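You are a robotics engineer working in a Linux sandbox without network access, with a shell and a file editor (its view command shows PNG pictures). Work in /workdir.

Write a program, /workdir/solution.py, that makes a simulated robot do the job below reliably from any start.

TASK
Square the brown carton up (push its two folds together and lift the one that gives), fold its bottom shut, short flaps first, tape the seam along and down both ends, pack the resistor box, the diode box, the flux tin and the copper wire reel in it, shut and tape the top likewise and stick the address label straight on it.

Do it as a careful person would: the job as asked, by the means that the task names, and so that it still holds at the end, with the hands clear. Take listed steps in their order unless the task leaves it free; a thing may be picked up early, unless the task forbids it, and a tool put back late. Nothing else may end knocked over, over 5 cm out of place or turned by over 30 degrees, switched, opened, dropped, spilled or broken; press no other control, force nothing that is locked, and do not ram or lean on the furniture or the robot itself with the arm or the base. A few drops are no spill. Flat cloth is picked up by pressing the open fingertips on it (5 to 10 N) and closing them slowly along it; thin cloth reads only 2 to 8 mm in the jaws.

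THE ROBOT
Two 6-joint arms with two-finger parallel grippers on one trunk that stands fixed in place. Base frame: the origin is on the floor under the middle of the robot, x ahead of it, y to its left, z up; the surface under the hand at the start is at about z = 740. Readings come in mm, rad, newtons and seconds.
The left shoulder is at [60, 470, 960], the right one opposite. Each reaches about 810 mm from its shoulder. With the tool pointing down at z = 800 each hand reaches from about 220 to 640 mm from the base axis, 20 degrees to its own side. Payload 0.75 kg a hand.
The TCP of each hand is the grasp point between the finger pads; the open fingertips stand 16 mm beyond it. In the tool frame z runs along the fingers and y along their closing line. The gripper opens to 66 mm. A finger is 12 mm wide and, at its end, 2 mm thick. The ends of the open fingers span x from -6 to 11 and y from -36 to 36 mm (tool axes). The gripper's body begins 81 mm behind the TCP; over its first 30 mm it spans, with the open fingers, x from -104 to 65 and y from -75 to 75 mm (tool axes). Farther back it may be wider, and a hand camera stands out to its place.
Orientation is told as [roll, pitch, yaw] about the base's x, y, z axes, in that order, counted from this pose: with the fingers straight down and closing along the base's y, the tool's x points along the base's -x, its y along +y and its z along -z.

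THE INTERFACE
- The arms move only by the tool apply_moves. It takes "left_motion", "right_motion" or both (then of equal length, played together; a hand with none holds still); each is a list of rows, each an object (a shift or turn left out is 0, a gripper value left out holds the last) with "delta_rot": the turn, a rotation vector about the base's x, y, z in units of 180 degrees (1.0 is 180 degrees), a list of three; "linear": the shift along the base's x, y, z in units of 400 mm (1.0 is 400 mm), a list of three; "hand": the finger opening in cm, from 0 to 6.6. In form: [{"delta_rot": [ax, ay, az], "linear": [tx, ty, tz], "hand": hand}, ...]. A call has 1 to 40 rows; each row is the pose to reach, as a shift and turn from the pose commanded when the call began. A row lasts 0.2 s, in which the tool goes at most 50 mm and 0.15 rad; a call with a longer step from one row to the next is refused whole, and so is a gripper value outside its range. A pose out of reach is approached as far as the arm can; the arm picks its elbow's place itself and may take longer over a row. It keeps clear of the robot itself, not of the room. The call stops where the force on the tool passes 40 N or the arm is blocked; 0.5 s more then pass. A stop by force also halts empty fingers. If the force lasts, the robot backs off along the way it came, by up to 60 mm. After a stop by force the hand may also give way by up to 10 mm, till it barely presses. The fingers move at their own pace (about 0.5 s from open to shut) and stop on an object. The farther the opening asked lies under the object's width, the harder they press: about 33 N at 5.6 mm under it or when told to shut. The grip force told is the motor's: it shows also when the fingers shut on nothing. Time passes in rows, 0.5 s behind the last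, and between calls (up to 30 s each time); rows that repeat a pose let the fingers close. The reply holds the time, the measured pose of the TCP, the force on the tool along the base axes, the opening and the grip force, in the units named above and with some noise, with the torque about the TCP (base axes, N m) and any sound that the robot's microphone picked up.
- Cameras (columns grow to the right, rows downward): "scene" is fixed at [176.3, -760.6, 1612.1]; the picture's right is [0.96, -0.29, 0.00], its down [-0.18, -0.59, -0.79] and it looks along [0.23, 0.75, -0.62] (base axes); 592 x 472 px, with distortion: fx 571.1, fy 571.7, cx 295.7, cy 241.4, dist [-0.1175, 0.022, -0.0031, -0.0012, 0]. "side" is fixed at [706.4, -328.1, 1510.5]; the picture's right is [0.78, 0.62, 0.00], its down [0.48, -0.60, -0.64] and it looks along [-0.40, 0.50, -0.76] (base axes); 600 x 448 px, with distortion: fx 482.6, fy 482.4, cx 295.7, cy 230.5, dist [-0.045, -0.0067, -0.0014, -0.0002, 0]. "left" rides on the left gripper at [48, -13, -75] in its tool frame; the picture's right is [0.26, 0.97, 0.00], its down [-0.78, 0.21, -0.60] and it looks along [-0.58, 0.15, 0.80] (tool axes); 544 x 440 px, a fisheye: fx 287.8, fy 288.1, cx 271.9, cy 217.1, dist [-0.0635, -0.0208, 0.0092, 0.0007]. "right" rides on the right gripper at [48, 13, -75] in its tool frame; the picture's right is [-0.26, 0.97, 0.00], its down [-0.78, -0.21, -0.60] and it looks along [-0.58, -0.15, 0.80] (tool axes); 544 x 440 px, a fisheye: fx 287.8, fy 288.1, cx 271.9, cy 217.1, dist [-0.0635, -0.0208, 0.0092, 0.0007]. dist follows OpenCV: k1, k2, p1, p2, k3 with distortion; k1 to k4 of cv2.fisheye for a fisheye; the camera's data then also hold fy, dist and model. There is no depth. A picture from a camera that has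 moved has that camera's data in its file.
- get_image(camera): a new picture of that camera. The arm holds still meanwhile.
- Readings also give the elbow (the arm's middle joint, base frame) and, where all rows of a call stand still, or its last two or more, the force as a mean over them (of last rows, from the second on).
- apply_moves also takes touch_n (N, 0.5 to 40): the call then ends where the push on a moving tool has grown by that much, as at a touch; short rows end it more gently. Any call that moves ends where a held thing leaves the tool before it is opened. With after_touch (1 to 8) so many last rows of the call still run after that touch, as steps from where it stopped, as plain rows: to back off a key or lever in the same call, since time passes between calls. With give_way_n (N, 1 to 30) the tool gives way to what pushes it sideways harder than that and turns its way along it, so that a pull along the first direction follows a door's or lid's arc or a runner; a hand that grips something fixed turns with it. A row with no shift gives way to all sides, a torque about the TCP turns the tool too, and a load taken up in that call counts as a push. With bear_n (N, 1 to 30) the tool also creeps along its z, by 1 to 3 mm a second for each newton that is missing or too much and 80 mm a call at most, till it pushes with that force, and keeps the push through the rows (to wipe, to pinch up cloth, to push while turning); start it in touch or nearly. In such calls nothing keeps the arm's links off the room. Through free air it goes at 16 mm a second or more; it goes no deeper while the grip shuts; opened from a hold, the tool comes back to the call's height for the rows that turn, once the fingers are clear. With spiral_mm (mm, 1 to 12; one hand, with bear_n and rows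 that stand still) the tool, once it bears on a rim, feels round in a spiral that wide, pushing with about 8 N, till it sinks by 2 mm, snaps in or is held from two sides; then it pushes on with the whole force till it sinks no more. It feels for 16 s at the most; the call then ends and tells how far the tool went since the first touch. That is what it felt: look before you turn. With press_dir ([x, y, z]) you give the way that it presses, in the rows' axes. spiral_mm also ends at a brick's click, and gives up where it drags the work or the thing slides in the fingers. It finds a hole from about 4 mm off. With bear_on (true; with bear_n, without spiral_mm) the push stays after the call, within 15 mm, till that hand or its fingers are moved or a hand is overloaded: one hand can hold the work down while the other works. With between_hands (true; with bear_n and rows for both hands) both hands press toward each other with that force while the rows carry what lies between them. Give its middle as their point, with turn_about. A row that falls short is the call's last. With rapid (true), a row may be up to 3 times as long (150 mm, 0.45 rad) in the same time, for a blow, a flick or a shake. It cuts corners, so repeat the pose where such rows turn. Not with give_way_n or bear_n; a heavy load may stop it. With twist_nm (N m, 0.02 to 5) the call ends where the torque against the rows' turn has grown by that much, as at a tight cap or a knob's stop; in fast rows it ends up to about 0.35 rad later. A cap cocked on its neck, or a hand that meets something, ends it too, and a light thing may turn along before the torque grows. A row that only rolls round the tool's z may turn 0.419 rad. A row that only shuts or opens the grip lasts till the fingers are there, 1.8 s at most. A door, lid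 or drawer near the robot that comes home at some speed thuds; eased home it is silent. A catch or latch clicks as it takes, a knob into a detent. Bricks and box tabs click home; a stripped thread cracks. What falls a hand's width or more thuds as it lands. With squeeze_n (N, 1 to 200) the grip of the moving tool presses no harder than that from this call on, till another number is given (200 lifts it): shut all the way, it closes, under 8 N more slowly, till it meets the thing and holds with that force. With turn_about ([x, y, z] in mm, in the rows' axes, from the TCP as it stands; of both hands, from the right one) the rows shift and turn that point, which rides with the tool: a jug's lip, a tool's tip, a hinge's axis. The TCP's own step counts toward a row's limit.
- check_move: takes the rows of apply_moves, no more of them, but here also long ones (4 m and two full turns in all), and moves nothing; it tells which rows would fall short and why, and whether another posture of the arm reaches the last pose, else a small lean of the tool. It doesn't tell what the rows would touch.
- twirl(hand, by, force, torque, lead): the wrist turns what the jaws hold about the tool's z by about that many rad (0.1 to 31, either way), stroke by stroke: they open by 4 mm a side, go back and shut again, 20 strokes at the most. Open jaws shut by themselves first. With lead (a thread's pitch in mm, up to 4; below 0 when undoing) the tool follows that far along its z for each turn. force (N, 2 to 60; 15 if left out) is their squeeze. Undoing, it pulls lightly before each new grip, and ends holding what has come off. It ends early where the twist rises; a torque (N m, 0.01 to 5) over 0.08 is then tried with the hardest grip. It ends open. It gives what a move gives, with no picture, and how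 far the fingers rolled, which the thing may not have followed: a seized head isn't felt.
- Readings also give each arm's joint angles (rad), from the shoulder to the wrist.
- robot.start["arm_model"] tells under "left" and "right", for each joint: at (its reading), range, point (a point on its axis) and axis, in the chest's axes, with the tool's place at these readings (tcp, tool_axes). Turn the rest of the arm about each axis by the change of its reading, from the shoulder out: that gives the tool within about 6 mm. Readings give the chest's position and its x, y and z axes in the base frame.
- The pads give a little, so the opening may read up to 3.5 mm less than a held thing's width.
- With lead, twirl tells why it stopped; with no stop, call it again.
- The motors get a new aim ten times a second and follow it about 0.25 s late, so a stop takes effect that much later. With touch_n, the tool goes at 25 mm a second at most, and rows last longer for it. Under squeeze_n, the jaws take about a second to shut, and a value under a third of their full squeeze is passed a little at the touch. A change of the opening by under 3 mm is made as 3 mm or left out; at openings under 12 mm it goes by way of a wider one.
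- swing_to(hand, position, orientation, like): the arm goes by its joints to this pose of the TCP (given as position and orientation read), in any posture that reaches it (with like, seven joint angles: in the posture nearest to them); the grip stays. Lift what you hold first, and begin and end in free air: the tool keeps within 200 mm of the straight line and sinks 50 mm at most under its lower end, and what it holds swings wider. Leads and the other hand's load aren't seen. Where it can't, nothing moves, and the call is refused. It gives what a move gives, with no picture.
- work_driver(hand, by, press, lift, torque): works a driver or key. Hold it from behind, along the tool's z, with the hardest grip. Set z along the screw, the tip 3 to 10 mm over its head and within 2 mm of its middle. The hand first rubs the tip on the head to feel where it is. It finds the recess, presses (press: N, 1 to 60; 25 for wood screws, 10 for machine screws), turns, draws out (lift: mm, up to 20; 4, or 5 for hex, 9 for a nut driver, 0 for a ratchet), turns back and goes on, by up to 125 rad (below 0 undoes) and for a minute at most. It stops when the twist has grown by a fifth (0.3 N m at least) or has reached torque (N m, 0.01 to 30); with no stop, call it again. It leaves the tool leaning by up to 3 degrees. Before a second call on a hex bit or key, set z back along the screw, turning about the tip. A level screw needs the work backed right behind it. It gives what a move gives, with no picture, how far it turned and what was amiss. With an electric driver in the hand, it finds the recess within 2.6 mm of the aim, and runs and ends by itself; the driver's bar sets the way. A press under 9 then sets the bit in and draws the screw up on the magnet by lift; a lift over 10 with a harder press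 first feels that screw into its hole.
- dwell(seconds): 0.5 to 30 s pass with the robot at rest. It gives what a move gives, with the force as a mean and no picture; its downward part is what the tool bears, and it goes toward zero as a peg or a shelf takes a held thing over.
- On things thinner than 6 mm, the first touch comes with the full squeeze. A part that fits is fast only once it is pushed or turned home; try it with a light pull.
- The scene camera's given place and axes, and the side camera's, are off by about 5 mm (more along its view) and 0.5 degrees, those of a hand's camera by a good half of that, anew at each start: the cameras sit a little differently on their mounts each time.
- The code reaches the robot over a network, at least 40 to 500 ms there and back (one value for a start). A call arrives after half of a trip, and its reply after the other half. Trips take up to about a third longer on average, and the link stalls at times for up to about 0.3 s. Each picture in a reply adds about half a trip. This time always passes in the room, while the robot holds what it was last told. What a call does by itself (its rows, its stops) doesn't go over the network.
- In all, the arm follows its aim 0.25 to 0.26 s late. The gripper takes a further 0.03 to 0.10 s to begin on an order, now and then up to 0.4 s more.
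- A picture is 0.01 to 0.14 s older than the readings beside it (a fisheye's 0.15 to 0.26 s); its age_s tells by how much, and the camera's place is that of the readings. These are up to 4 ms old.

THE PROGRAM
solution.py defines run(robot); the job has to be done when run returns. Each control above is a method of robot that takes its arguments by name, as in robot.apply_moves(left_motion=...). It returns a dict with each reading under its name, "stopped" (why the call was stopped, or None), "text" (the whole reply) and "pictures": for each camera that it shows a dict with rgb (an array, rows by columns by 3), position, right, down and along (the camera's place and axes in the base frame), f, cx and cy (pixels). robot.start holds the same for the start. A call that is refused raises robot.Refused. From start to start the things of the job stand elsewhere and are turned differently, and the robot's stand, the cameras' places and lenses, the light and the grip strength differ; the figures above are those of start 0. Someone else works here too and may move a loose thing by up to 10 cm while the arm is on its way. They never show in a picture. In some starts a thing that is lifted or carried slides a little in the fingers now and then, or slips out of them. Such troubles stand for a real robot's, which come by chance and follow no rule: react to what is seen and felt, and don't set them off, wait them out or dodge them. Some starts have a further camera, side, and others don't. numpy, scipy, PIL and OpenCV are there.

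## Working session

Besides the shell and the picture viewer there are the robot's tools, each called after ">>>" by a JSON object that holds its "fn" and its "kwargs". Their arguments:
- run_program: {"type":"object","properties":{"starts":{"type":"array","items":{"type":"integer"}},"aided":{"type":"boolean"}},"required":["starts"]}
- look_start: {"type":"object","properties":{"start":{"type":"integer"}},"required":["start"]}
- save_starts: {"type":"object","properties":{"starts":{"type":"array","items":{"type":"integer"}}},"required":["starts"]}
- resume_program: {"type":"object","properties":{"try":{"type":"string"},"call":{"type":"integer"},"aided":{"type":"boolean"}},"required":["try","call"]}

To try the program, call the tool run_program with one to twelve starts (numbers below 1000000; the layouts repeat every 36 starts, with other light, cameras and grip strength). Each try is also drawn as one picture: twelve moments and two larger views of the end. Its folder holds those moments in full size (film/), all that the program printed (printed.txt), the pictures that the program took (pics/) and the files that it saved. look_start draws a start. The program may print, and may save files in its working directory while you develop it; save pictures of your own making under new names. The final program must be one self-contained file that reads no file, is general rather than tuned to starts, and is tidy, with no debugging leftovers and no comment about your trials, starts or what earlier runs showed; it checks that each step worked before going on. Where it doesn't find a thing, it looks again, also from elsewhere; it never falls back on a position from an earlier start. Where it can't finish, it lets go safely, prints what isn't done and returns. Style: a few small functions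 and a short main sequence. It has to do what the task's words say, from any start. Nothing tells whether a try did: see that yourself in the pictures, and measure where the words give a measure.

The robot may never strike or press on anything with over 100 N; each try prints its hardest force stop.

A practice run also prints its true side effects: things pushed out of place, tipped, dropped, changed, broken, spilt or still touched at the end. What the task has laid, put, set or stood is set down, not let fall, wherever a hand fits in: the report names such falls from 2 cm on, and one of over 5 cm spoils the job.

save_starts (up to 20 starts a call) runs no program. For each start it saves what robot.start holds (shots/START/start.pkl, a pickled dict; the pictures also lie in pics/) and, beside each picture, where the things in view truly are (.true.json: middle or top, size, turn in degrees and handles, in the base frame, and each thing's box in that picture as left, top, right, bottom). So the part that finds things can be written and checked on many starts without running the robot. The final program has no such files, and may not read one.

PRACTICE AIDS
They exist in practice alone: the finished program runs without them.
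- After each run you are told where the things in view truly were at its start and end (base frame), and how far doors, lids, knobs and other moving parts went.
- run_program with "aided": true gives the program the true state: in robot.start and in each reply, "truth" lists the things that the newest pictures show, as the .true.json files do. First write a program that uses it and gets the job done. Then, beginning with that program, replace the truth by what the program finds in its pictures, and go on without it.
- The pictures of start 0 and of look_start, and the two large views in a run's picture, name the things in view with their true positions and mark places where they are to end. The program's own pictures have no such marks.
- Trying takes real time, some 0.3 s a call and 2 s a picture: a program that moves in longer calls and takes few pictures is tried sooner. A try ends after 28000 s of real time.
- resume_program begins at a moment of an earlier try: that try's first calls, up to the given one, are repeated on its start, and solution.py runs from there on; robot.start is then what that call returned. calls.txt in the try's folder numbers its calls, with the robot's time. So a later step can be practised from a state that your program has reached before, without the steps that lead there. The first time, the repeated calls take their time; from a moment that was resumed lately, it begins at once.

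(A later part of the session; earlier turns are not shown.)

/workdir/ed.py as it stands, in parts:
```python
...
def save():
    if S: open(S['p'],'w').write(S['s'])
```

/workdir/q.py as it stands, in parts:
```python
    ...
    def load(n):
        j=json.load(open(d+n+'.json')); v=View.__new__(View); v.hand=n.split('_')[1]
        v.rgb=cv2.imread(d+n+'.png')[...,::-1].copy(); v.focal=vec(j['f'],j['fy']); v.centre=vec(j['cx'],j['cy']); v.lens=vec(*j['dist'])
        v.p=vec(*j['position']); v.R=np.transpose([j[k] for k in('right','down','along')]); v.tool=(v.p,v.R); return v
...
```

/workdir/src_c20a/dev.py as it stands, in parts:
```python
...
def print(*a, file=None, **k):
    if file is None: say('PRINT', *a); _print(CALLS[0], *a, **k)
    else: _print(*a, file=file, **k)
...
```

```bash
cd /workdir; sed -n 1,420p src/p4_steps.py
```

```text
# ---------------------------------------------------------------- steps that check themselves

def require(condition, complaint):
    if not condition:
        raise Setback(complaint)


def withdraw(g):
    """Put back the tape gun or a good if one is held, let go of all else and lift both hands clear."""
    for act in (put_gun_back, put_good_back, release, release):
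        try:
            act(g)
            if act is release:
                return
        except Setback as why:
            print(f'while letting go: {why}')


def release(g):
    g.carton, g.survey = g.carton and g.carton.shifted(), None
    g.holding.clear()
    for arm in g.arms.values():
        arm.anchor()
        arm.weight = 0
        if arm.gauge()(arm.q) < 10:
            arm.grip(min(OPEN, arm.width() + 15))
            p, R = arm.goal
            arm.go((p - 35 * R[:, 2] + 5 * Z, R), (p - 50 * R[:, 2] + 60 * Z, R), mm=10)
        if arm.q[4] < 0:
            arm.rise(980)
            arm.swing(REST[arm.hand], 1)


def step(name, tries=4):
    """Make a function a step of the job, which is begun afresh after a setback."""
    def decorate(act):
        def attempt(g, *arguments):
            for _ in range(tries):
                try:
                    return act(g, *arguments)
                except Setback as why:
                    print(f'{name.format(*arguments)}: {why}')
                    withdraw(g)
            raise Unfinished(name.format(*arguments))
        return attempt
    return decorate


@step('calibrate the arms')
def calibrate(g):
    views = []
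    for hand, poses in CALIBRATION.items():
        for pose in poses:
            g.travel({hand: (vec(*pose[:3]), aim(*pose[3:]))}, OPEN)
            views.append(photograph(g.arms[hand]))
    errors, share = fit_errors(views)
    require(share > 0.25, 'the pictures do not agree')
    for arm, error in zip(g.arms.values(), errors):
        own = [view for view in views if view.hand == arm.hand]
        arm.offsets, arm.mount = np.split(error, 2)
        arm.blind = blind_spots(own)
        arm.table = table_colour(own, arm.blind)
        arm.anchor()


# ---------------------------------------------------------------- the goods

def grasp(good, heading, tilt):
    """The pose that takes a good from above, across its width, toward its far end."""
    length, width, height = good.shape['size']
    ahead = turn(Z, heading) @ ((length - width) / 3 + 5, 0, height / 2 - 14)
    return at(good.p + ahead, aim(heading, tilt))


def behind(pose):
    """Where the hand looks at what it is to take with this pose."""
    return pose[0] - 110 * pose[1][:, 2] + 10 * Z, pose[1]


def fixtures(g):
    """The label, with the space under it, and its feeder."""
    return [block_of(g.label.shifted(x, 0, -38, size=size)) for x, size in ((0, (114, 76, 76)), (26, (120, 118, 76)))]


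def obstacles(g, name):
    return [block_of(g.known[other]) for other in g.known if other != name] + fixtures(g) + g.blocks


def best_grasp(hand, good, blocks):
    """The clearance and the heading and tilt of the grasp that has the most room."""
    length, width, _ = good.shape['size']

    def room(heading, tilt):
        pose = grasp(good, heading, tilt)
        reach = min(leeway(inverse(hand, near)) for near in (pose, raised(pose, 110), behind(pose)))
        balls = np.vstack([hand_balls(pose, min(OPEN, width + 18)), hand_balls(behind(pose)) + (0, 0, 0, -10)])
        return min(clearance(balls, blocks), 12, 400 * reach - 24)

    headings = good.yaw + np.arange(0, 360, 180 if length > width else 15)
    ways = [(room(*way), *way) for way in itertools.product(headings, (12, 20, 28, 36))]
    return max(ways, key=lambda way: way[0] - abs(way[2] - 20) / 8)


def slide(arm, start, end, force):
    """Press the fingertips on a thing and slide it over the table."""
    way = end[0] - start[0]
    arm.rig.travel({arm.hand: raised(start, 105)}, 20)
    arm.go(raised(start, 20), exact=True)
    up = arm.land(start, -force * Z)
    arm.go(raised(end, up), push=force * (0.4 * way / max(norm(way), 20) - Z), mm=8, rad=0.04, hold=1)
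    arm.shift(z=100, push=(0, 0, 0))


def draw_out(g, name):
    """Slide a good away from the label if the open fingers would brush that."""
    for _ in range(2):
        good, label = g.known[name], g.label
        if max(best_grasp(hand, good, fixtures(g))[0] for hand in HANDS) >= 4:
            return
        top = good.point(0, 0, good.shape['size'][2] / 2 - 2)
        hand, R = max(((hand, aim(label.yaw - 45 * SIDE[hand], 14)) for hand in HANDS),
                      key=lambda way: leeway(inverse(way[0], at(top, way[1]))))
        slide(g.arms[hand], at(top, R), at(top - 35 * label.R[:, 0], R), 6)
        g.survey = None
        if norm(find_good(g, name).p - good.p) > 10:
            return


def straddle(arm, pose):
    """Lower the open fingers round a good. If one comes down on something, try a little to either side."""
    aside = 0
    for _ in range(3):
        goal = pose[0] + aside * pose[1][:, 1], pose[1]
        arm.go(raised(goal, 35), exact=True)
        arm.go(goal, mm=12)
        if arm.error()[2] > -9:
            return arm.rig.settle(arm.hand)
        aside = -aside or np.copysign(6, -arm.error()[:3] @ pose[1][:, 1])
    raise Setback('a finger comes down on it')


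def pick(g, arm, name):
    """Lift a good, after a last look from just above it."""
    least = min(0, best_grasp(arm.hand, g.known[name], obstacles(g, name))[0]) - 4
    for _ in range(3):
        before = g.known[name]
        room, heading, tilt = best_grasp(arm.hand, before, obstacles(g, name))
        require(room > least, 'it has been moved to where this hand cannot take it')
        g.travel({arm.hand: behind(grasp(before, heading, tilt))}, OPEN)
        good = find_good(g, name, arm)
        swung = (good.yaw - before.yaw + 90) % 180 - 90
        if norm(good.p - before.p) < 15 and abs(swung) < 12:
            break
    else:
        raise Setback('it does not stay in its place')
    pose, width = grasp(good, heading + swung, tilt), good.shape['size'][1]
    g.survey = None
    arm.go(raised(pose, 80), width=min(OPEN, width + 18))
    straddle(arm, pose)
    arm.grip(0)
    require(abs(arm.width() - width) < 6, 'it is not in the fingers')
    g.taken = arm, pose
    arm.go(raised(pose, 110))


def set_down(arm, pose, above):
    arm.travel(raised(pose, above), mm=25)
    arm.go(raised(pose, 45), exact=True)
    arm.go(raised(pose, 1), mm=8, hold=1)
    arm.rig.taken = None
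    arm.grip(min(OPEN, arm.width() + 11), hold=3)
    arm.go(raised(pose, 40), mm=10)
    arm.go(raised(pose, above))


def put_good_back(g):
    if g.taken:
        (arm, pose), g.taken = g.taken, None
        if arm.width() > 20:
            arm.rise(950)
            set_down(arm, pose, 110)


def flat_spot(g):
    """Where the flat carton is opened: as far left as the tape gun leaves room for a finger."""
    return Place((368, min(g.gun.p[1] - 280, 288), 745), 0)


def in_the_way(g, points):
    """Whether any point lies under the flat carton, the finger at its right fold or the standing carton."""
    x, y = (points - flat_spot(g).point(0, -185, 0))[:, :2].T
    corner = 46 + 0.3 * abs(points[:, 0] - 342)
    return np.any(((y > -12) | (abs(x) < 22) & (y > -62) | (points[:, 1] > corner)) & (x < 185))


def is_awkward(g, name):
    """Whether a good is in the way, or hard to take for the left hand, which is to pack it."""
    good = g.known[name]
    return in_the_way(g, outline(good, 0)) or best_grasp(LEFT, good, fixtures(g))[0] < 0


def parking_spot(g, hands, good, toward, others):
    """A hand and the free spot nearest to a point where it can put a good and the left hand can take it."""
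    spots = [Place(g.corner + (x, y, good.p[2]), yaw, **good.shape) for x in range(32, 360, 7)
             for y in range(32, 330, 7) for yaw in (-90, -60, -120, -30, 0, 30)]
    packing = g.carton.shape['closed']
    for spot in sorted(spots, key=lambda spot: norm(spot.p[:2] - toward) + abs(spot.yaw + 80) / 8):
        rim = np.vstack([outline(spot, 5), spot.p])
        balls = np.c_[rim, np.zeros(len(rim))]
        if ((rim > g.corner).all() and (packing or not in_the_way(g, rim)) and clearance(balls, others) > 3
                and clearance(balls, g.blocks) > 20
                and best_grasp(LEFT, spot, others if packing else fixtures(g))[0] > 5):
            for hand in hands:
                if best_grasp(hand, spot, others)[0] > 0:
                    return hand, spot
    return None, None


@step('move the {} out of the way')
def park(g, name, toward=None):
    """Returns False if there is no room for the good as yet."""
    find_goods(g)
    draw_out(g, name)
    good, others = g.known[name], obstacles(g, name)
    room = {hand: min(best_grasp(hand, good, others)[0], 4) for hand in HANDS}
    hands = [hand for hand in HANDS if room[hand] > max(room.values()) - 2]
    hand, spot = parking_spot(g, hands, good, toward or (good.p[0], -150), others)
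    if spot and (norm(spot.p - good.p) > 8 or is_awkward(g, name)):
        pick(g, g.arms[hand], name)
        set_down(g.arms[hand], grasp(spot, *best_grasp(hand, spot, others)[1:]), 110)
        require(norm(find_good(g, name).p - spot.p) < 15, 'it is not where it was put')
    return bool(spot)


@step('find the things')
def find_things(g):
    g.gun_home = find_gun(g)
    find_carton(g)
    find_label(g)
    g.corner = np.min([find_good(g, name).p for name in GOODS], axis=0) * (1, 1, 0) - (48, 50, 0)


def clear_table(g):
    """Park the goods that are in the way, and move the others closer together if they need the room."""
    find_things(g)
    for toward in ((480, -150), (480, -20), (280, -150), (480, -150)):
        for other in sorted(GOODS, key=lambda name: norm(g.known[name].p[:2] - toward)):
            if all([park(g, name) for name in GOODS if is_awkward(g, name)]):
                return
            park(g, other, toward)
    raise Unfinished('make room for the carton')


# ---------------------------------------------------------------- squaring up

def drag(g, flat, goal):
    """Slide the flat carton under pressing fingertips, so far off its middle that it also turns."""
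    def turn_left(y):
        lever, way = flat.R @ (0, y, 0), goal.point(0, y, 0) - flat.point(0, y, 0)
        return abs(goal.yaw - flat.yaw - np.cross(lever, way)[2] / 500)

    y = min(range(-140, 141, 10), key=turn_left)
    slide(g.left, flat.pose((0, y, 3), aim(0, 0)), goal.pose((0, y, 3), aim(0, 0)), 10)
    g.carton = goal.shifted(**flat.shape)


def lay_ready(g):
    for _ in range(6):
        flat, goal = find_carton(g), flat_spot(g).shifted(y=-3)
        x, y, _ = goal.local(flat.p)
        if abs(x) < 14 and abs(y) < 7 and abs(flat.yaw) < 5:
            return flat
        beside_feeder = x > 70 and y > 0
        drag(g, flat, goal.shifted(y=min(y, 40)) if beside_feeder else goal)
    raise Setback('the flat carton does not slide into place')


def fold_cage(floor, hand, y, z, tilt=30, heading=85, grip=9.5):
    """Fingertips a little apart: the rear one is on the table when the front one meets the fold's hinge."""
    if hand == LEFT:
        return floor.pose((0, y, z + 4), aim(-90, tilt - 2, -90), vec(3, -5, 16))
    return floor.pose((0, y, z + 9.5), aim(heading, tilt, 90), vec(3, grip, 16))


def press_in(g, station, depths, force):
    """Lead both hands to the station of each depth in turn, till the right one feels that force."""
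    for depth in depths:
        g.go(station(depth), mm=4, hold=2)
        if norm(g.right.read('ft_force')) > force:
            break
    return depth


def cage_folds(g, floor):
    """Feel for the table beside both folds and close in on them. Returns each hand's own floor."""
    def cages(out, left, right):
        """Farther out the left hand stands steeper, to keep off the tape gun's handle."""
        return {LEFT: fold_cage(floors[LEFT], LEFT, 185 + out, left, np.interp(out, (4, 10), (30, 22))),
                RIGHT: fold_cage(floors[RIGHT], RIGHT, -185 - out, right)}

    def feel(axis):
        for hand, pose in cages(0, 0, 0).items():
            floors[hand] = floors[hand].shifted(*(g.arms[hand].tip() - pose[0] - pose[1] @ TIP) @ floor.R * axis)

    floors = dict.fromkeys(HANDS, floor)
    g.travel(cages(15, 105, 105))
    g.go(cages(12, 20, 20), width={LEFT: 5, RIGHT: 15}, exact=True)
    g.left.land(cages(10, -3, 0)[LEFT], -4 * Z)
    g.right.go(cages(10, 0, -8)[RIGHT], push=-4 * Z, mm=5, hold=1)
    feel(Z)
    for narrower in (12, 9, 9):
        g.left.push, g.right.push = floor.R @ (0, -7, -2), floor.R @ (0, 7, -4)
        g.go(cages(6, 0, -3), mm=4)
        press_in(g, lambda depth: cages(-depth, 0, -3), (-1, 1.5, 4), 27)
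        if norm(g.left.tip() - g.right.tip()) > 372:
            feel(Y)
            return floors
        g.left.push = g.right.push = -2 * Z
        g.go(cages(14, 0, 0), cages(14, 6, 6), mm=5)
        g.go(cages(12, 6, 6), cages(10, 0, -4), width={LEFT: None, RIGHT: narrower}, mm=4, hold=2)
    raise Setback('a fingertip slides over its fold')


def press_folds(g, floors, lift, shear, force, left_tilt=30):
    """Push the folds together along their diagonal, the right one lifted. Returns what is short of it."""
    diagonal = norm(vec(220 + 150 * cos(shear), 150 * sin(shear)))
    span = np.sqrt(diagonal ** 2 - lift ** 2)
    along = floors[LEFT].R @ (0, -span, lift) * force / diagonal
    g.left.push, g.right.push = along * (1, 1, 0), -along * (1, 1, 0.5)
    g.go({LEFT: fold_cage(floors[LEFT], LEFT, span - 185, np.interp(shear, (18, 29, 62, 75), (0, 2, 2, 6)), left_tilt),
          RIGHT: fold_cage(floors[RIGHT], RIGHT, -185, lift)}, mm=8, hold=1)
    return (g.right.error() - g.left.error())[:3] @ floors[LEFT].R[:, 1]


# The lift, shear, force and left hand's tilt of each push once a fold has given.
OPENING = (45, 18, 10, 30), (72, 29, 6, 30), (105, 47, 4, 30), (127, 62, 3, 30), (140, 75, 3, 38), (142, 87, 3, 47)


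def pop(g, floors):
    """Lift the right fold and push till the carton gives and stands square."""
    for way in ((24, 2, 4), (24, 2, 10), (24, 2, 14), (24, 2, 19), OPENING[0]):
        require(press_folds(g, floors, *way) > -13, 'a finger has slipped off its fold')
    require(press_folds(g, floors, *OPENING[1]) < 7, 'neither fold gives')
    for way in OPENING[2:]:
        press_folds(g, floors, *way)


def reopen(g, box):
    """Hook the raised fold of a half-open carton between the right fingertips and push on from there."""
    shear = box.shape['shear']
    reach, lift = 110 + 75 * cos(shear), 150 * sin(shear)
    floor, ways = box.shifted(0, 185 - reach, TABLE - box.p[2]), [way for way in OPENING if way[1] > shear + 6]

    def cages(out, left, right):
        return {LEFT: fold_cage(floor, LEFT, 2 * reach - 185 + out, left, np.interp(out, (4, 10), (30, 22))),
                RIGHT: fold_cage(floor, RIGHT, -171 - out, lift + right)}

    g.travel(cages(12, 105, 105))
    g.go(cages(12, 20, 15), width={LEFT: 5, RIGHT: 34}, exact=True)
    g.left.land(cages(10, -3, 0)[LEFT], -4 * Z)
    ground = (g.left.error()[2] + 3) * Z
    g.carton = box.shifted(3, -50, TABLE + 78 - box.p[2], shear=83)
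    g.right.go(cages(10, 0, -14)[RIGHT], mm=5, hold=1)
    g.go(cages(0, 0, -8), width={LEFT: None, RIGHT: 15}, mm=3, hold=2)
    for way in np.linspace(0, 1, len(ways) + 1)[1:, None] * (flat_spot(g).p[1] - floor.p[1]) * Y:
        moved = Place(floor.p + way, floor.yaw)
        floors = {LEFT: Place(moved.p - ground, floor.yaw), RIGHT: moved.shifted(0, 14, -4)}
        require(press_folds(g, floors, *ways.pop(0)) > -18, 'a finger has slipped off its fold')
    return moved.shifted(0, 6, 0)


def overfold(g, floor):
    """Lead the right fold over the top to the creases' stop and ease it back."""
    def arc(shear, up=0):
        return fold_cage(floor, RIGHT, -182 - 150 * cos(shear), 150 * sin(shear) - 13 + up,
                         np.interp(shear, (90, 135), (30, 46)), np.interp(shear, (90, 135), (85, 68)),
                         np.interp(shear, (110, 135), (9.5, 3)))

    g.right.go(arc(90), push=(0, 2, -10), hold=1)
    p, R = g.left.goal
    g.left.go((p + (0, 30, 30), R), (p + (0, 75, 200), R), push=(0, 0, 0))
    for shear in (100, 110, 120, 128, 135, 138):
        g.right.go(arc(shear), push=(0, 3, np.interp(shear, (100, 135), (-10, -4))), mm=8)
    g.right.go(*[arc(shear, up) for shear, up in ((125, 6), (110, 9), (100, 10), (90, 12), (82, 12))],
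               push=(0, 0, 0), mm=6)
    g.right.shift(-10, -30, 40)


@step('square the carton up', tries=5)
def square_up(g):
    box = find_carton(g)
    if box.shape['shear'] < 8:
        flat = lay_ready(g)
        floors = cage_folds(g, flat.shifted(z=TABLE - flat.p[2]))
        g.carton = flat.shifted(3, -50, 73, shear=83)
        pop(g, floors)
        overfold(g, floors[RIGHT])
    elif box.shape['shear'] <= 72:
        overfold(g, reopen(g, box))
    require(find_carton(g).shape['shear'] > 72, 'it has sprung back')


def stand_up(g, grip, slant, goal, swivel):
    """Take the upper flap that points at the robot and stand the carton up by it, clear of the label, at the goal."""
    box = g.carton
    jaws = turn(Z, slant) @ np.array([Y, Z, X]).T

    def pose(pitch, along, round_by, lift=15):
        middle = box.p + (goal.p - box.p) * along + Y * np.interp(pitch, (0, 20, 75, 90), (0, 30, 45, 0))
        middle[2] = TABLE + lift + (box.p[2] - TABLE) * cos(pitch) + (goal.p[2] - TABLE) * sin(pitch)
        place = Place(middle, box.yaw + (goal.yaw + swivel - box.yaw) * round_by)
        return place.pose(turn(Y, pitch) @ (grip + 6 * (1 - along) * Z),
                          turn(Y, pitch) @ jaws @ turn(X, 15 * (1 - round_by)))

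    p, R = pose(0, 0, 0, 0)
    before = p - 68 * turn(Z, box.yaw + slant) @ X, R
    g.travel({LEFT: raised(before, 45)}, 60)
    g.left.go(before, exact=True)
```

```bash
cd /workdir; ls runs/136_start4104 runs/136_start4104/film; cat runs/136_start4104/dev.txt | cut -c1-210 | tail -32; sed -n 1,200p src/p1_core.py
```

```text
runs/136_start4104:
calls.txt
dev.txt
film
film.png
log.pkl
pics
printed.txt
solution.py
states.pkl

runs/136_start4104/film:
00_708s.png
01_708s.png
02_708s.png
03_726s.png
04_726s.png
05_726s.png
06_726s.png
07_726s.png
08_726s.png
09_753s.png
10_753s.png
11_753s.png
218 STAGE 2 expt(g) t712
219    .  t712 l 323,398,1090 e0,0,0 F1,1,1 w66  
220    .  t713 r 274,46,1045 e-1,0,-1 F1,2,1 w66  
221    . square_up/find_carton t715 l 323,399,1090 e-1,0,0 F1,0,0 w66  
222    . square_up/find_carton t716 r 272,44,1042 e0,0,2 F4,8,2 w66  
228 square_up/find_carton carton TRUE 334,305,801 y5 llying s50 c0 n0 f0 r0 l0 t0 GOT 333,305,799 y5 llying s48 c0 n0 f0 r0 l0 q76 6.3s
229    . square_up/reopen t730 l 321,482,848 e1,0,-1 F0,0,2 w66  
230    . square_up/reopen t733 r 346,136,961 e-1,-1,-1 F2,6,2 w66  
231    . square_up/reopen t734 l 321,484,763 e1,-2,-1 F2,0,3 w5 r 349,137,873 e0,2,-2 F1,2,2 w34  
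232    . square_up/reopen t735 l 322,482,762 e0,0,1 F-4,-1,2 w5 r 349,140,869 e0,0,2 F-5,-11,-1 w34  
233    . square_up/reopen t736 r 347,139,870 e1,0,2 F0,1,-2 w34  
234    . square_up/reopen t738 l 323,480,751 e-1,0,-1 F-2,0,5 w5  
235    . square_up/reopen t739 l 323,480,748 e-1,0,-2 F-2,-1,5 w5  
236    . square_up/reopen t740 l 323,479,743 e-1,1,-1 F-4,-2,7 w5  
237    . square_up/reopen t741 l 323,479,739 e-1,1,0 F-5,0,10 w5  
238    . square_up/reopen t743 r 348,142,842 e0,0,0 F0,0,2 w34  
239    . square_up/reopen t745 l 323,473,740 e0,-3,1 F-6,4,9 w4 r 352,152,853 e-4,0,-5 F-6,-14,4 w15  
240    . square_up/reopen/press_folds t747 l 324,420,740 e1,1,0 F4,3,-5 w5 r 346,133,876 e1,-3,-8 F7,9,2 w16  
241    . square_up/reopen/press_folds t749 l 330,369,746 e-2,0,-2 F1,5,10 w5 r 345,113,886 e2,-3,-5 F5,8,2 w16  
242    . square_up/reopen/press_folds t751 l 343,339,758 e-12,-20,-15 F1,-2,6 w5 r 346,99,891 e1,-10,-8 F-4,-7,0 w15 stopped in row 6 (left hand): the force on the tool passed its limit at 43 N (the readings ar
243    . square_up/reopen/press_folds t752 l 342,340,757 e1,0,0 F1,0,0 w5  
244    . square_up/reopen/press_folds t753 r 346,99,893 e0,0,0 F0,0,-1 w15  
244 PRINT square the carton up: stopped in row 6 (left hand): the force on the tool passed its limit at 43 N (the readings are from after the stop); the commanded pose is now the measured one
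244 PRINT Not done: QUIT stage 2
"""Square up, pack, tape and label a carton with two arms and their hand cameras.

Lengths are in mm, forces in N, joint angles in rad and all other angles in degrees.
A pose is a pair (position of the TCP, rotation matrix of the tool) in the base frame.
"""
import contextlib
import itertools

import cv2
import numpy as np
from scipy.spatial.transform import Rotation

HANDS = LEFT, RIGHT = 'left', 'right'
X, Y, Z = np.eye(3)
TABLE = 740.0
DOWN = np.diag([-1.0, 1.0, -1.0])
TIP = np.array([0.0, 0.0, 16.0])
OPEN = 66


class Setback(Exception):
    """A move was stopped or a check failed; the step may be tried again."""


class Unfinished(Exception):
    """A step has failed for good."""


# ---------------------------------------------------------------- geometry

def vec(*values):
    return np.array(values, float)


def norm(v):
    return np.linalg.norm(v, axis=-1)


def sin(angle):
    return np.sin(np.radians(angle))


def cos(angle):
    return np.cos(np.radians(angle))


def turn(axis, angle):
    return cv2.Rodrigues(axis * np.radians(angle))[0]


def turn_between(a, b):
    return Rotation.from_matrix(b @ a.T).as_rotvec()


def aim(heading, tilt, spin=0):
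    """The tool leaning from straight down toward a heading, then spun about its fingers."""
    return turn(Z, heading) @ turn(Y, -tilt) @ DOWN @ turn(Z, spin)


def at(point, R, local=TIP):
    """The pose that puts a point of the tool, by default its tip, on a point of the room."""
    return vec(*point) - R @ local, R


def raised(pose, dz):
    """A pose, or each pose of a station, moved up."""
    if isinstance(pose, dict):
        return {hand: raised(one, dz) for hand, one in pose.items()}
    return pose[0] + dz * Z, pose[1]


def blend(a, b, t):
    return a[0] + (b[0] - a[0]) * t, cv2.Rodrigues(turn_between(a[1], b[1]) * t)[0] @ a[1]


def steps_between(a, b, mm, rad):
    return int(np.ceil(max(1, norm(b[0] - a[0]) / mm, norm(turn_between(a[1], b[1])) / rad)))


class Place:
    """The frame of a thing on the table: its middle, its heading and its shape values."""

    def __init__(self, p, yaw, **shape):
        self.p, self.yaw, self.R, self.shape = vec(*p), yaw, turn(Z, yaw), shape

    def point(self, x, y, z):
        return self.p + self.R @ (x, y, z)

    def pose(self, point, R, local=TIP):
        return at(self.point(*point), self.R @ R, local)

    def local(self, point):
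        return (point - self.p) @ self.R

    def shifted(self, x=0, y=0, z=0, **shape):
        return Place(self.point(x, y, z), self.yaw, **{**self.shape, **shape})


# ---------------------------------------------------------------- the arms' model

SIDE = {LEFT: 1, RIGHT: -1}
SHOULDER = {LEFT: vec(60, 470, 960), RIGHT: vec(60, -470, 960)}
UPPER_ARM, FOREARM, WRIST_TO_TCP = vec(60, 0, 300), 300.0, 199.7
LOW = vec(-3.054, -1.815, 0.035, -3.054, -1.833, -3.054)
HIGH = vec(3.054, 1.222, 3.107, 3.054, 2.199, 3.054)
# How far each joint sags per N m of weight, and how far friction makes it trail.
SAG = vec(0, 3.6, 1.5, 12, 8, 0) / 1000
TRAIL, TRAIL_PER_NM = vec(2.4, 5, 5, 3, 3.5, 2) / 1000, vec(0, 2, 1.3, 0, 0, 0) / 1000
STIFFNESS = vec(130, 260, 260, 60, 60, 30)
# Balls (x, y, z, radius) that cover the gripper's body and cameras, in the tool frame.
BODY = np.array([(-8, y, -91, 22) for y in (-60, -30, 0, 30, 60)]
                + [(x, y, -91, 16) for x in (-25, 12) for y in (-62, 62)]
                + [(55, 0, -85, 24), (30, 0, -95, 20), (-95, 0, -118, 32), (-55, 0, -118, 18),
                   (0, 0, -130, 35), (0, 0, -165, 35)], float)
FINGER = np.array([(3, 1, 12, 5), (3, 2, -5, 9), (0, 5, -28, 15), (0, 4, -55, 24)], float)


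def chain(hand, q):
    """Joint axes, points on them, and the pose, for joint angles q."""
    deg = np.degrees(q) * vec(-SIDE[hand], 1, 1, -SIDE[hand], 1, -SIDE[hand])
    frames = list(itertools.accumulate(map(turn, (Z, Y, Y, Z, Y, Z), deg), np.matmul))
    axes = [F[:, 1] if k in (1, 2, 4) else -SIDE[hand] * F[:, 2] for k, F in enumerate(frames)]
    elbow = SHOULDER[hand] + frames[1] @ UPPER_ARM
    wrist = elbow + frames[2][:, 2] * FOREARM
    points = [SHOULDER[hand]] * 2 + [elbow] + [wrist] * 3
    return np.array(axes), np.array(points), wrist + frames[5][:, 2] * WRIST_TO_TCP, frames[5]


def forward(hand, q):
    return chain(hand, q)[2:]


def inverse(hand, pose, bend=1):
    """Joint angles for a pose, with the wrist bent the way that the sign of bend tells."""
    w = pose[0] - pose[1][:, 2] * WRIST_TO_TCP - SHOULDER[hand]
    heading, out, upper = np.arctan2(w[1], w[0]), norm(w[:2]), norm(UPPER_ARM)
    inner = (upper ** 2 + w @ w - FOREARM ** 2) / (2 * upper * norm(w))
    lean = np.arctan2(out, w[2]) - np.arccos(min(inner, 1))
    q2 = lean - np.arctan2(UPPER_ARM[0], UPPER_ARM[2])
    q3 = (np.arctan2(out - upper * np.sin(lean), w[2] - upper * np.cos(lean)) - q2) % (2 * np.pi)
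    M = (turn(Z, np.degrees(heading)) @ turn(Y, np.degrees(q2 + q3))).T @ pose[1]
    b, s = np.copysign(1, bend), -SIDE[hand]
    return vec(s * heading, q2, q3, s * np.arctan2(b * M[1, 2], b * M[0, 2]),
               b * np.arccos(np.clip(M[2, 2], -1, 1)), s * np.arctan2(b * M[2, 1], -b * M[2, 0]))


def within_reach(hand, pose, reach=602):
    """The pose, drawn toward the shoulder if the arm would be stretched out for it."""
    out = pose[0] - pose[1][:, 2] * WRIST_TO_TCP - SHOULDER[hand]
    return pose[0] - out * max(0, 1 - reach / norm(out)), pose[1]


def leeway(q):
    """How far joint angles are from their limits, a straight elbow and a straight wrist."""
    return min((q - LOW).min(), (HIGH - q).min(), q[2] - 0.3, abs(q[4]) - 0.15)


def weight_torques(hand, q):
    axes, points, _, R = chain(hand, q)
    elbow, wrist = points[2:4]
    masses = ((0.8, 0.3 * points[0] + 0.7 * elbow, 1), (0.7, (elbow + wrist) / 2, 2),
              (0.8, wrist + R @ (-8, 0, 91), 4))
    return sum(-9.81e-3 * kg * np.cross(axes, centre - points)[:, 2] * (np.arange(6) <= last)
               for kg, centre, last in masses)


def hand_balls(pose, width=OPEN):
    finger = FINGER + (0, width / 2, 0, 0)
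    balls = np.vstack([BODY, finger, finger * (1, -1, 1, 1)])
    return np.c_[pose[0] + balls[:, :3] @ pose[1].T, balls[:, 3]]


def arm_balls(hand, q):
    axes, points, p, R = chain(hand, q)
    upper = points[2] - points[0]
    corner = points[0] + 0.96 * upper - 0.19 * np.cross(axes[1], upper)
    links = np.vstack([np.linspace(points[3], points[2], 7), corner, (corner + points[0]) / 2])
    return np.vstack([hand_balls((p, R)), np.c_[links, np.full(len(links), 40)]])


# ---------------------------------------------------------------- free paths

# Blocks (middle, axes, half sizes) to travel clear of: all that lies on the table or on the
# robot's plate, the wall on the left, the leaning cards, the robot's rear frame and bases.
CARDS = vec(760, 0, 800), turn(Y, 20), vec(100, 900, 280)
ROOM = [(vec(400, 0, 700), np.eye(3), vec(900, 900, 135)), (vec(0, 740, 900), np.eye(3), vec(900, 100, 900)),
        CARDS, (vec(-215, 0, 900), np.eye(3), vec(100, 300, 900))]
REST = {LEFT: at((330, 430, 1080), aim(-30, 15)), RIGHT: at((290, -300, 1030), aim(35, 25))}
BASES = [(p - 55 * Z, np.eye(3), vec(70, 70, 90)) for p in SHOULDER.values()]


def clearance(balls, blocks):
    return min(((norm(np.maximum(abs((balls[:, :3] - p) @ R) - half, 0)) - balls[:, 3]).min()
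                for p, R, half in blocks), default=np.inf)


def joint_path(knots, step):
    return np.vstack([np.linspace(a, b, int(abs(b - a).max() / step) + 2)[1:]
                      for a, b in zip(knots, knots[1:])])
```

View /workdir/runs/136_start4104/film.png

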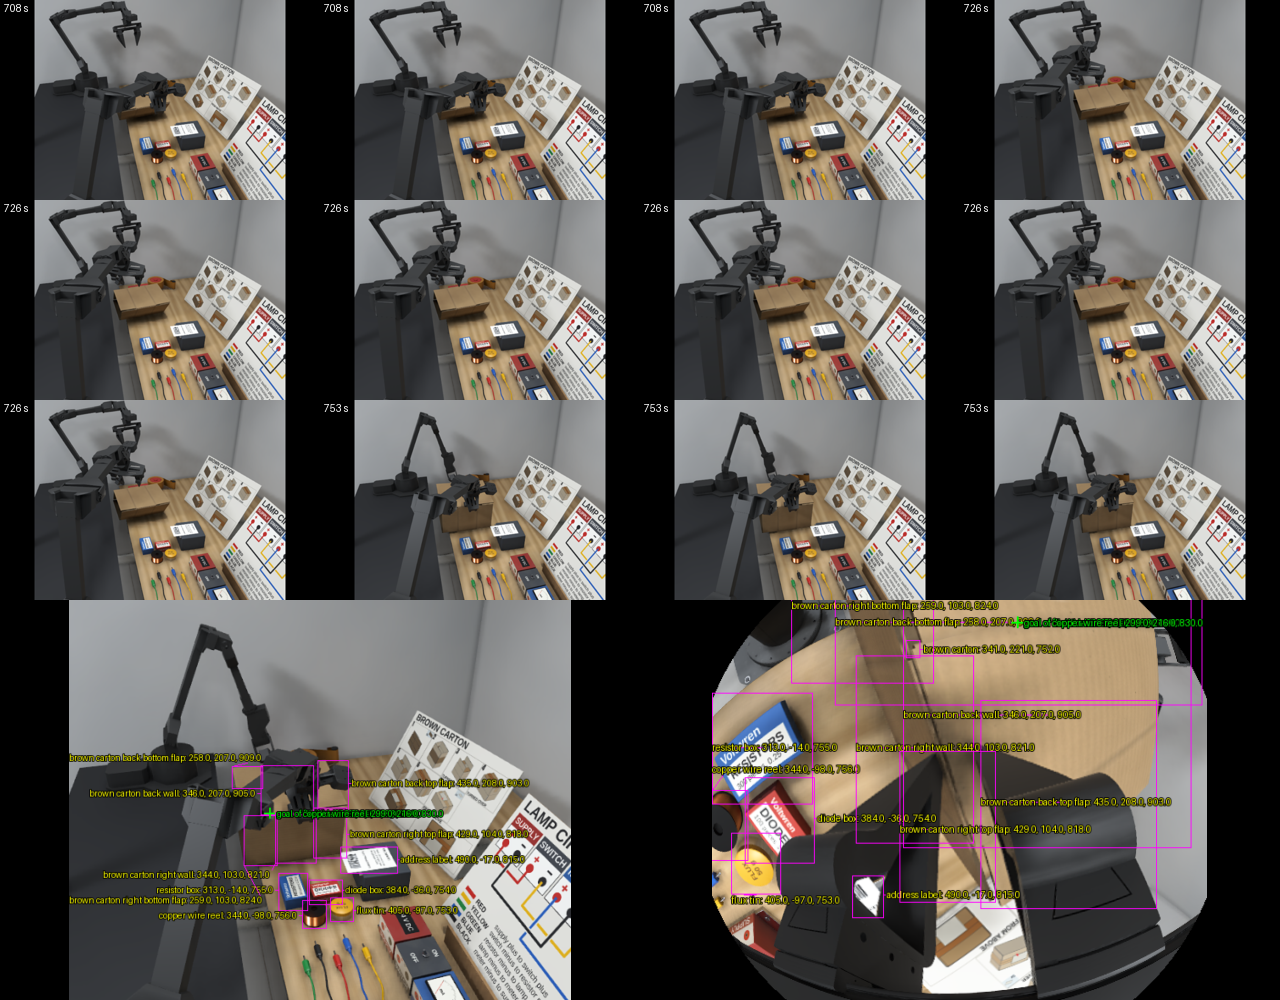

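```bash
cd /workdir; grep -n "gun" src/p3_find.py src/p3b_fit.py src/p3c_look.py | head -50
```

```text
src/p3_find.py:70:# Balls that cover the tape gun when it lies face up.
src/p3_find.py:75:def gun_axes(angle):
src/p3_find.py:76:    """The gun's axes in the tool frame when it has swung by an angle in the jaws."""
src/p3_find.py:81:    """The grip on the gun: the angle that it has swung by, and its roller in the tool frame."""
src/p3_find.py:82:    return angle, gun_axes(angle) @ (vec(234, -34, 0) + slid)
src/p3b_fit.py:114:# The tape gun from above: its handle, the roll on its hub, and the roller.
src/p3b_fit.py:120:# The gun when it has fallen on its face: the plate hides most of the roll.
src/p3b_fit.py:125:# The gun from below, as the hand that holds it sees it: the end of its plate, the handle and the roll.
src/p3b_fit.py:134:def tipped_gun(pitch):
src/p3b_fit.py:135:    """The gun when it has fallen onto the rim of its roll: the upper sides of its handle, roll and plate."""
src/p3b_fit.py:192:    """Points of the gun in the tool frame, for each way (its angle, the TCP's place on it) to hold it."""
src/p3b_fit.py:232:def fit_gun(g, views):
src/p3b_fit.py:233:    """The gun with its face up (1), down (-1) or to one side (0), or None."""
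src/p3b_fit.py:234:    if not g.gun:
src/p3b_fit.py:237:                                         (tipped_gun(-48), 53, 0.8, 0), (tipped_gun(20), 53, 0.8, 0)):
src/p3b_fit.py:238:        gun = locate(pattern, views, (280, 280, TABLE + height), (680, 700), range(-180, 180, 10), least, face=face)
src/p3b_fit.py:239:        if gun:
src/p3b_fit.py:240:            return gun
src/p3b_fit.py:244:    """The angle that the gun has swung by in the jaws, and its roller in the tool frame."""
src/p3c_look.py:83:def find_gun(g):
src/p3c_look.py:84:    near = g.gun.p if g.gun else vec(450, 560, 770)
src/p3c_look.py:87:    g.gun = first_found('tape gun', lambda views: fit_gun(g, views), itertools.chain.from_iterable(attempts))
src/p3c_look.py:88:    return g.gun
src/p3c_look.py:91:def find_gun_in_hand(g):
src/p3c_look.py:93:    g.grip = first_found('tape gun', lambda view: fit_grip(g, view), views)
```

```bash
cd /workdir; ls runs | tail -22; cat runs/131_start4104/printed.txt | cut -c1-250; grep -h "gun" runs/132_start4104/dev.txt | cut -c1-200 | head; grep -h "press_folds" runs/132_start4104/dev.txt | cut -c1-220 | head -30
```

```text
127_start4063
127_start4064
128_start4056
129_start4064
130_start4056
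131_start4092
131_start4103
131_start4104
131_start4105
131_start4106
131_start4107
131_start4108
131_start4109
131_start4110
131_start4111
131_start4112
131_start4113
132_start4104
133_start4104
134_start4104
135_start4104
136_start4104
square the carton up: stopped in row 5 (left hand): the force on the tool passed its limit at 40 N (the readings are from after the stop); the commanded pose is now the measured one
square the carton up: stopped in row 2 (left hand): the force on the tool passed its limit at 42 N (the readings are from after the stop); the commanded pose is now the measured one
square the carton up: it has sprung back
square the carton up: the flat carton does not slide into place
square the carton up: the flat carton does not slide into place
Not done: square the carton up, and all that comes after it.
70    . clear_table/find_things/find_gun t152 l 355,517,997 e0,0,-1 F-4,0,-3 w66  
72 clear_table/find_things/find_gun gun TRUE 452,548,769 y3 t0 GOT 449,547,769 y3 f1 q154 0.6s
246    . square_up/pop/press_folds t497 l 374,454,740 e-3,0,-1 F-2,5,3 w5 r 366,70,760 e1,0,5 F5,3,-4 w14  
247    . square_up/pop/press_folds t498 l 372,454,739 e-2,1,0 F-1,11,0 w4 r 365,71,761 e3,0,4 F4,-3,-2 w13  
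248    . square_up/pop/press_folds t499 l 371,453,740 e-1,1,-1 F-1,17,1 w3 r 365,71,761 e3,-1,4 F4,-10,-2 w12  
249    . square_up/pop/press_folds t500 l 370,453,740 e0,2,-1 F-1,26,0 w2 r 365,72,761 e3,-2,4 F4,-18,-1 w11  
250    . square_up/pop/press_folds t502 l 372,450,739 e-1,-2,0 F5,20,4 w4 r 364,72,781 e4,-2,5 F2,-8,-2 w13  
251    . square_up/pop/press_folds t504 l 370,437,741 e0,-1,0 F4,11,-4 w4 r 366,75,816 e2,-4,-3 F-2,-9,-1 w14  
252    . square_up/pop/press_folds t505 l 369,408,740 e2,1,1 F4,4,-5 w5 r 369,72,849 e-2,-1,-3 F1,-4,-2 w14  
253    . square_up/pop/press_folds t507 l 369,377,741 e1,1,1 F4,3,-4 w5 r 369,72,869 e-1,-1,-1 F-1,-3,-3 w14  
254    . square_up/pop/press_folds t509 l 370,347,741 e0,-1,-1 F-4,5,5 w5 r 369,71,882 e-1,-1,-1 F1,-3,-4 w14  
255    . square_up/pop/press_folds t510 l 372,318,742 e-3,-1,-2 F-4,7,6 w5 r 369,72,886 e-1,-1,-3 F1,-1,-1 w15  
```

```bash
cd /workdir; tail -8 runs/136_start4104/calls.txt | cut -c1-200; cat > solution.py <<'EOF'
import numpy as np
def run(robot):
    s = robot.start
    print(s['left_position'], s['left_orientation'], s['left_joint angles'], s['left_elbow'])
    for c in ('side', 'scene', 'left'):
        try:
            r = robot.get_image(camera=c)
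        except Exception as e:
            print(c, e); continue
        for t in r.get('truth', []):
            if 'gun' in t['name'] or 'roll' in t['name']: print(c, t)
EOF
```

```text
387 741.1 s apply_moves
388 743.1 s apply_moves
389 745.0 s apply_moves
390 747.3 s apply_moves
391 749.5 s apply_moves
392 751.4 s apply_moves
393 752.2 s swing_to
394 753.1 s swing_to
```

>>> {"fn": "resume_program", "kwargs": {"try": "136_start4104", "call": 392, "aided": true}}

```text
start 4104: the program ran to its end; ended at 752 s after 3 calls; force stops 1, the hardest at 43 N; side effects: pc carton right is still touched; pc carton left is still touched; pc gun is still touched; picture: runs/137_start4104/film.png
truly, at the start (base frame, mm): resistor box middle [322.0, 143.0, 755.0], turned 92.0 degrees; brown carton inside top [443.0, 332.0, 818.0], turned -81.0 degrees; diode box middle [362.0, 38.0, 754.0], turned -105.0 degrees; flux tin middle [406.0, -71.0, 753.0], turned -173.0 degrees; copper wire reel middle [325.0, -79.0, 756.0], turned 95.0 degrees; address label middle [490.0, -16.0, 815.0], turned -94.0 degrees; brown carton left wall middle [482.0, 373.0, 748.0], turned to 2.0 degrees (shut 90.0, open 0.0); brown carton left bottom flap middle [398.0, 360.0, 748.0], turned to 0.0 degrees (shut 90.0, open 0.0); label feeder middle [516.0, -17.0, 777.0], turned -94.0 degrees; red tape gun middle [452.0, 548.0, 769.0], turned 3.0 degrees; brown carton front bottom flap middle [400.0, 325.0, 742.0], turned to 0.0 degrees (shut 90.0, open 0.0); brown carton left top flap middle [566.0, 386.0, 748.0], turned to 0.0 degrees (shut 90.0, open 0.0); brown carton front top flap middle [575.0, 352.0, 742.0], turned to 0.0 degrees (shut 90.0, open 0.0);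 brown carton right bottom flap middle [432.0, 143.0, 744.0], turned to -0.0 degrees (shut 90.0, open 0.0); blue banana plug middle [391.0, -188.0, 746.0], turned 90.0 degrees; black banana plug middle [329.0, -191.0, 746.0], turned 90.0 degrees
truly, at the end (base frame, mm): brown carton middle [341.0, 221.0, 752.0], turned -90.0 degrees; resistor box middle [313.0, -14.0, 755.0], turned 91.0 degrees; brown carton inside top [299.0, 215.0, 830.0], turned -90.0 degrees; diode box middle [384.0, -36.0, 754.0], turned 1.0 degrees; flux tin middle [405.0, -97.0, 753.0], turned 173.0 degrees; copper wire reel middle [344.0, -98.0, 756.0], turned -160.0 degrees; address label middle [490.0, -17.0, 815.0], turned -93.0 degrees; brown carton left wall middle [344.0, 326.0, 837.0], turned to 88.9 degrees (shut 90.0, open 0.0); brown carton right wall middle [344.0, 103.0, 821.0], turned to 88.9 degrees (shut 90.0, open 0.0); brown carton left bottom flap middle [259.0, 326.0, 840.0], turned to -0.7 degrees (shut 90.0, open 0.0); brown carton left top flap middle [429.0, 326.0, 834.0], turned to 0.1 degrees (shut 90.0, open 0.0); brown carton back wall middle [346.0, 207.0, 905.0], turned to 91.1 degrees (shut 90.0, open 0.0); brown carton right top flap middle [429.0, 103.0, 818.0], turned to 1.1 degrees (shut 90.0, open 0.0); brown carton right bottom flap middle [259.0, 103.0, 824.0], turned to 0.9 degrees (shut 90.0, open 0.0); brown carton back top flap middle [435.0, 207.0, 903.0], turned to -0.7 degrees (shut 90.0, open 0.0); brown carton back bottom flap middle [258.0, 207.0, 909.0], turned to -0.9 degrees (shut 90.0, open 0.0)
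truly, parts that move: brown carton left wall turns from 90 (shut) to 0 (open) degrees: 2 at the start, 2 to 89.1 on the way, 88.9 at the end; brown carton left bottom flap turns from 90 (shut) to 0 (open) degrees: 0 at the start, -0.8 to 0 on the way, -0.7 at the end; brown carton front bottom flap turns from 90 (shut) to 0 (open) degrees: 0 at the start, 0 to 0.6 on the way, 0.6 at the end; brown carton left top flap turns from 90 (shut) to 0 (open) degrees: 0 at the start, 0 to 0.1 on the way, 0.1 at the end; brown carton front top flap turns from 90 (shut) to 0 (open) degrees: 0 at the start, 0 to 0.8 on the way, 0.8 at the end; brown carton right bottom flap turns from 90 (shut) to 0 (open) degrees: -0 at the start, -0 to 0.9 on the way, 0.9 at the end; brown carton back wall turns from 90 (shut) to 0 (open) degrees: 129.9 at the start, 90.9 to 133.7 on the way, 91.1 at the end; brown carton back bottom flap turns from 90 (shut) to 0 (open) degrees: -0.9 at the start, -0.9 to -0.9 on the way, -0.9 at the end
[358.4, 360.5, 775.1] [-0.766, -0.059, 0.227] [-0.091, 0.431, 0.0, 2.436, 1.477, 0.754, -1.258] [239.1, 485.9, 1208.1]
```

```bash
cd /workdir; cat runs/137_start4104/printed.txt | cut -c1-400; ls runs/137_start4104/pics runs/131_start4104/film; python3 -c "
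from PIL import Image
import glob
fs=sorted(glob.glob('runs/137_start4104/pics/*.png'))[-3:]
ims=[Image.open(f).convert('RGB') for f in fs]; print(fs)
W=sum(i.width for i in ims); im=Image.new('RGB',(W,480)); x=0
for i in ims: im.paste(i,(x,0)); x+=i.width
im.save('v/a.png')"
```

```text
[358.4, 360.5, 775.1] [-0.766, -0.059, 0.227] [-0.091, 0.431, 0.0, 2.436, 1.477, 0.754, -1.258] [239.1, 485.9, 1208.1]
runs/131_start4104/film:
00_0s.png
01_39s.png
02_84s.png
03_115s.png
04_168s.png
05_253s.png
06_365s.png
07_503s.png
08_690s.png
09_814s.png
10_951s.png
11_1058s.png

runs/137_start4104/pics:
443_side.json
443_side.png
444_scene.json
444_scene.png
445_left.json
445_left.png
['runs/137_start4104/pics/443_side.png', 'runs/137_start4104/pics/444_scene.png', 'runs/137_start4104/pics/445_left.png']
```

View /workdir/v/a.png

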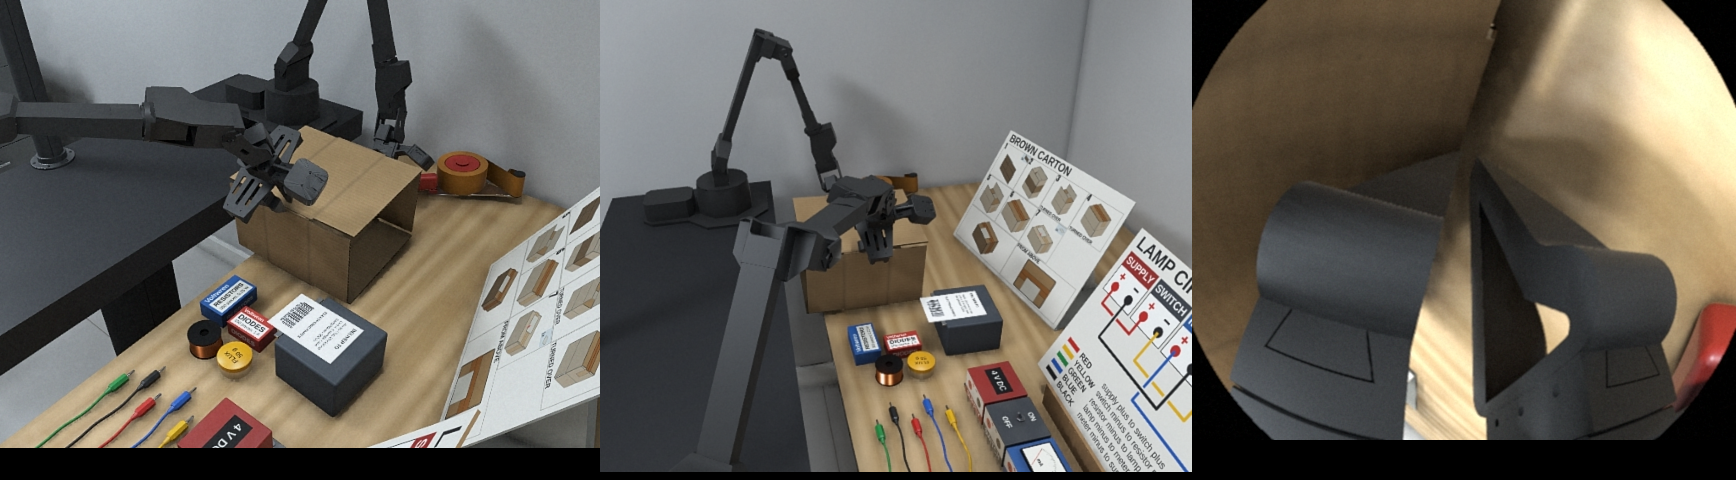

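```bash
cd /workdir; cat > t51.py <<'EOF'
import json,numpy as np,cv2
from PIL import Image
d=json.load(open('runs/137_start4104/pics/443_side.json')); print({k:d[k] for k in d if k!='rgb'})
def back(d,u,v,z):
    K=np.array([[d['f'],0,d['cx']],[0,d.get('fy',d['f']),d['cy']],[0,0,1]])
    x,y=cv2.undistortPoints(np.array([[[u,v]]],float),K,np.array(d['dist']))[0,0]
    r=np.array(d['right'])*x+np.array(d['down'])*y+np.array(d['along']); p=np.array(d['position'])
    return p+r*(z-p[2])/r[2]
print(back(d,462,162,798), back(d,517,175,795))
im=Image.open('runs/137_start4104/pics/443_side.png').crop((350,100,550,240)).resize((800,560),Image.LANCZOS)
o=Image.new('RGB',(1600,560)); o.paste(im,(0,0))
import glob
for k,f in enumerate(['06_365s','07_503s','08_690s','11_1058s']):
    i=Image.open(f'runs/131_start4104/film/{f}.png').convert('RGB'); print(i.size)
    o.paste(i.crop((180,120,380,260)).resize((400,280),Image.LANCZOS),(800+400*(k%2),280*(k//2)))
o.save('v/a.png')
EOF
python3 t51.py
```

```text
{'position': [778.6, -423.6, 1361.9], 'right': [0.7858, 0.6185, 0.0], 'down': [0.3755, -0.4771, -0.7945], 'along': [-0.4914, 0.6244, -0.6072], 'f': 513.5, 'cx': 295.7, 'cy': 230.5, 'fy': 513.2, 'dist': [-0.045, -0.0067, -0.0014, -0.0002, 0], 'model': 'radial', 'age_s': 0.076}
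[456.69738422 578.44691069 798.        ] [571.25030677 605.6529589  795.        ]
(640, 400)
(640, 400)
(640, 400)
(640, 400)
```

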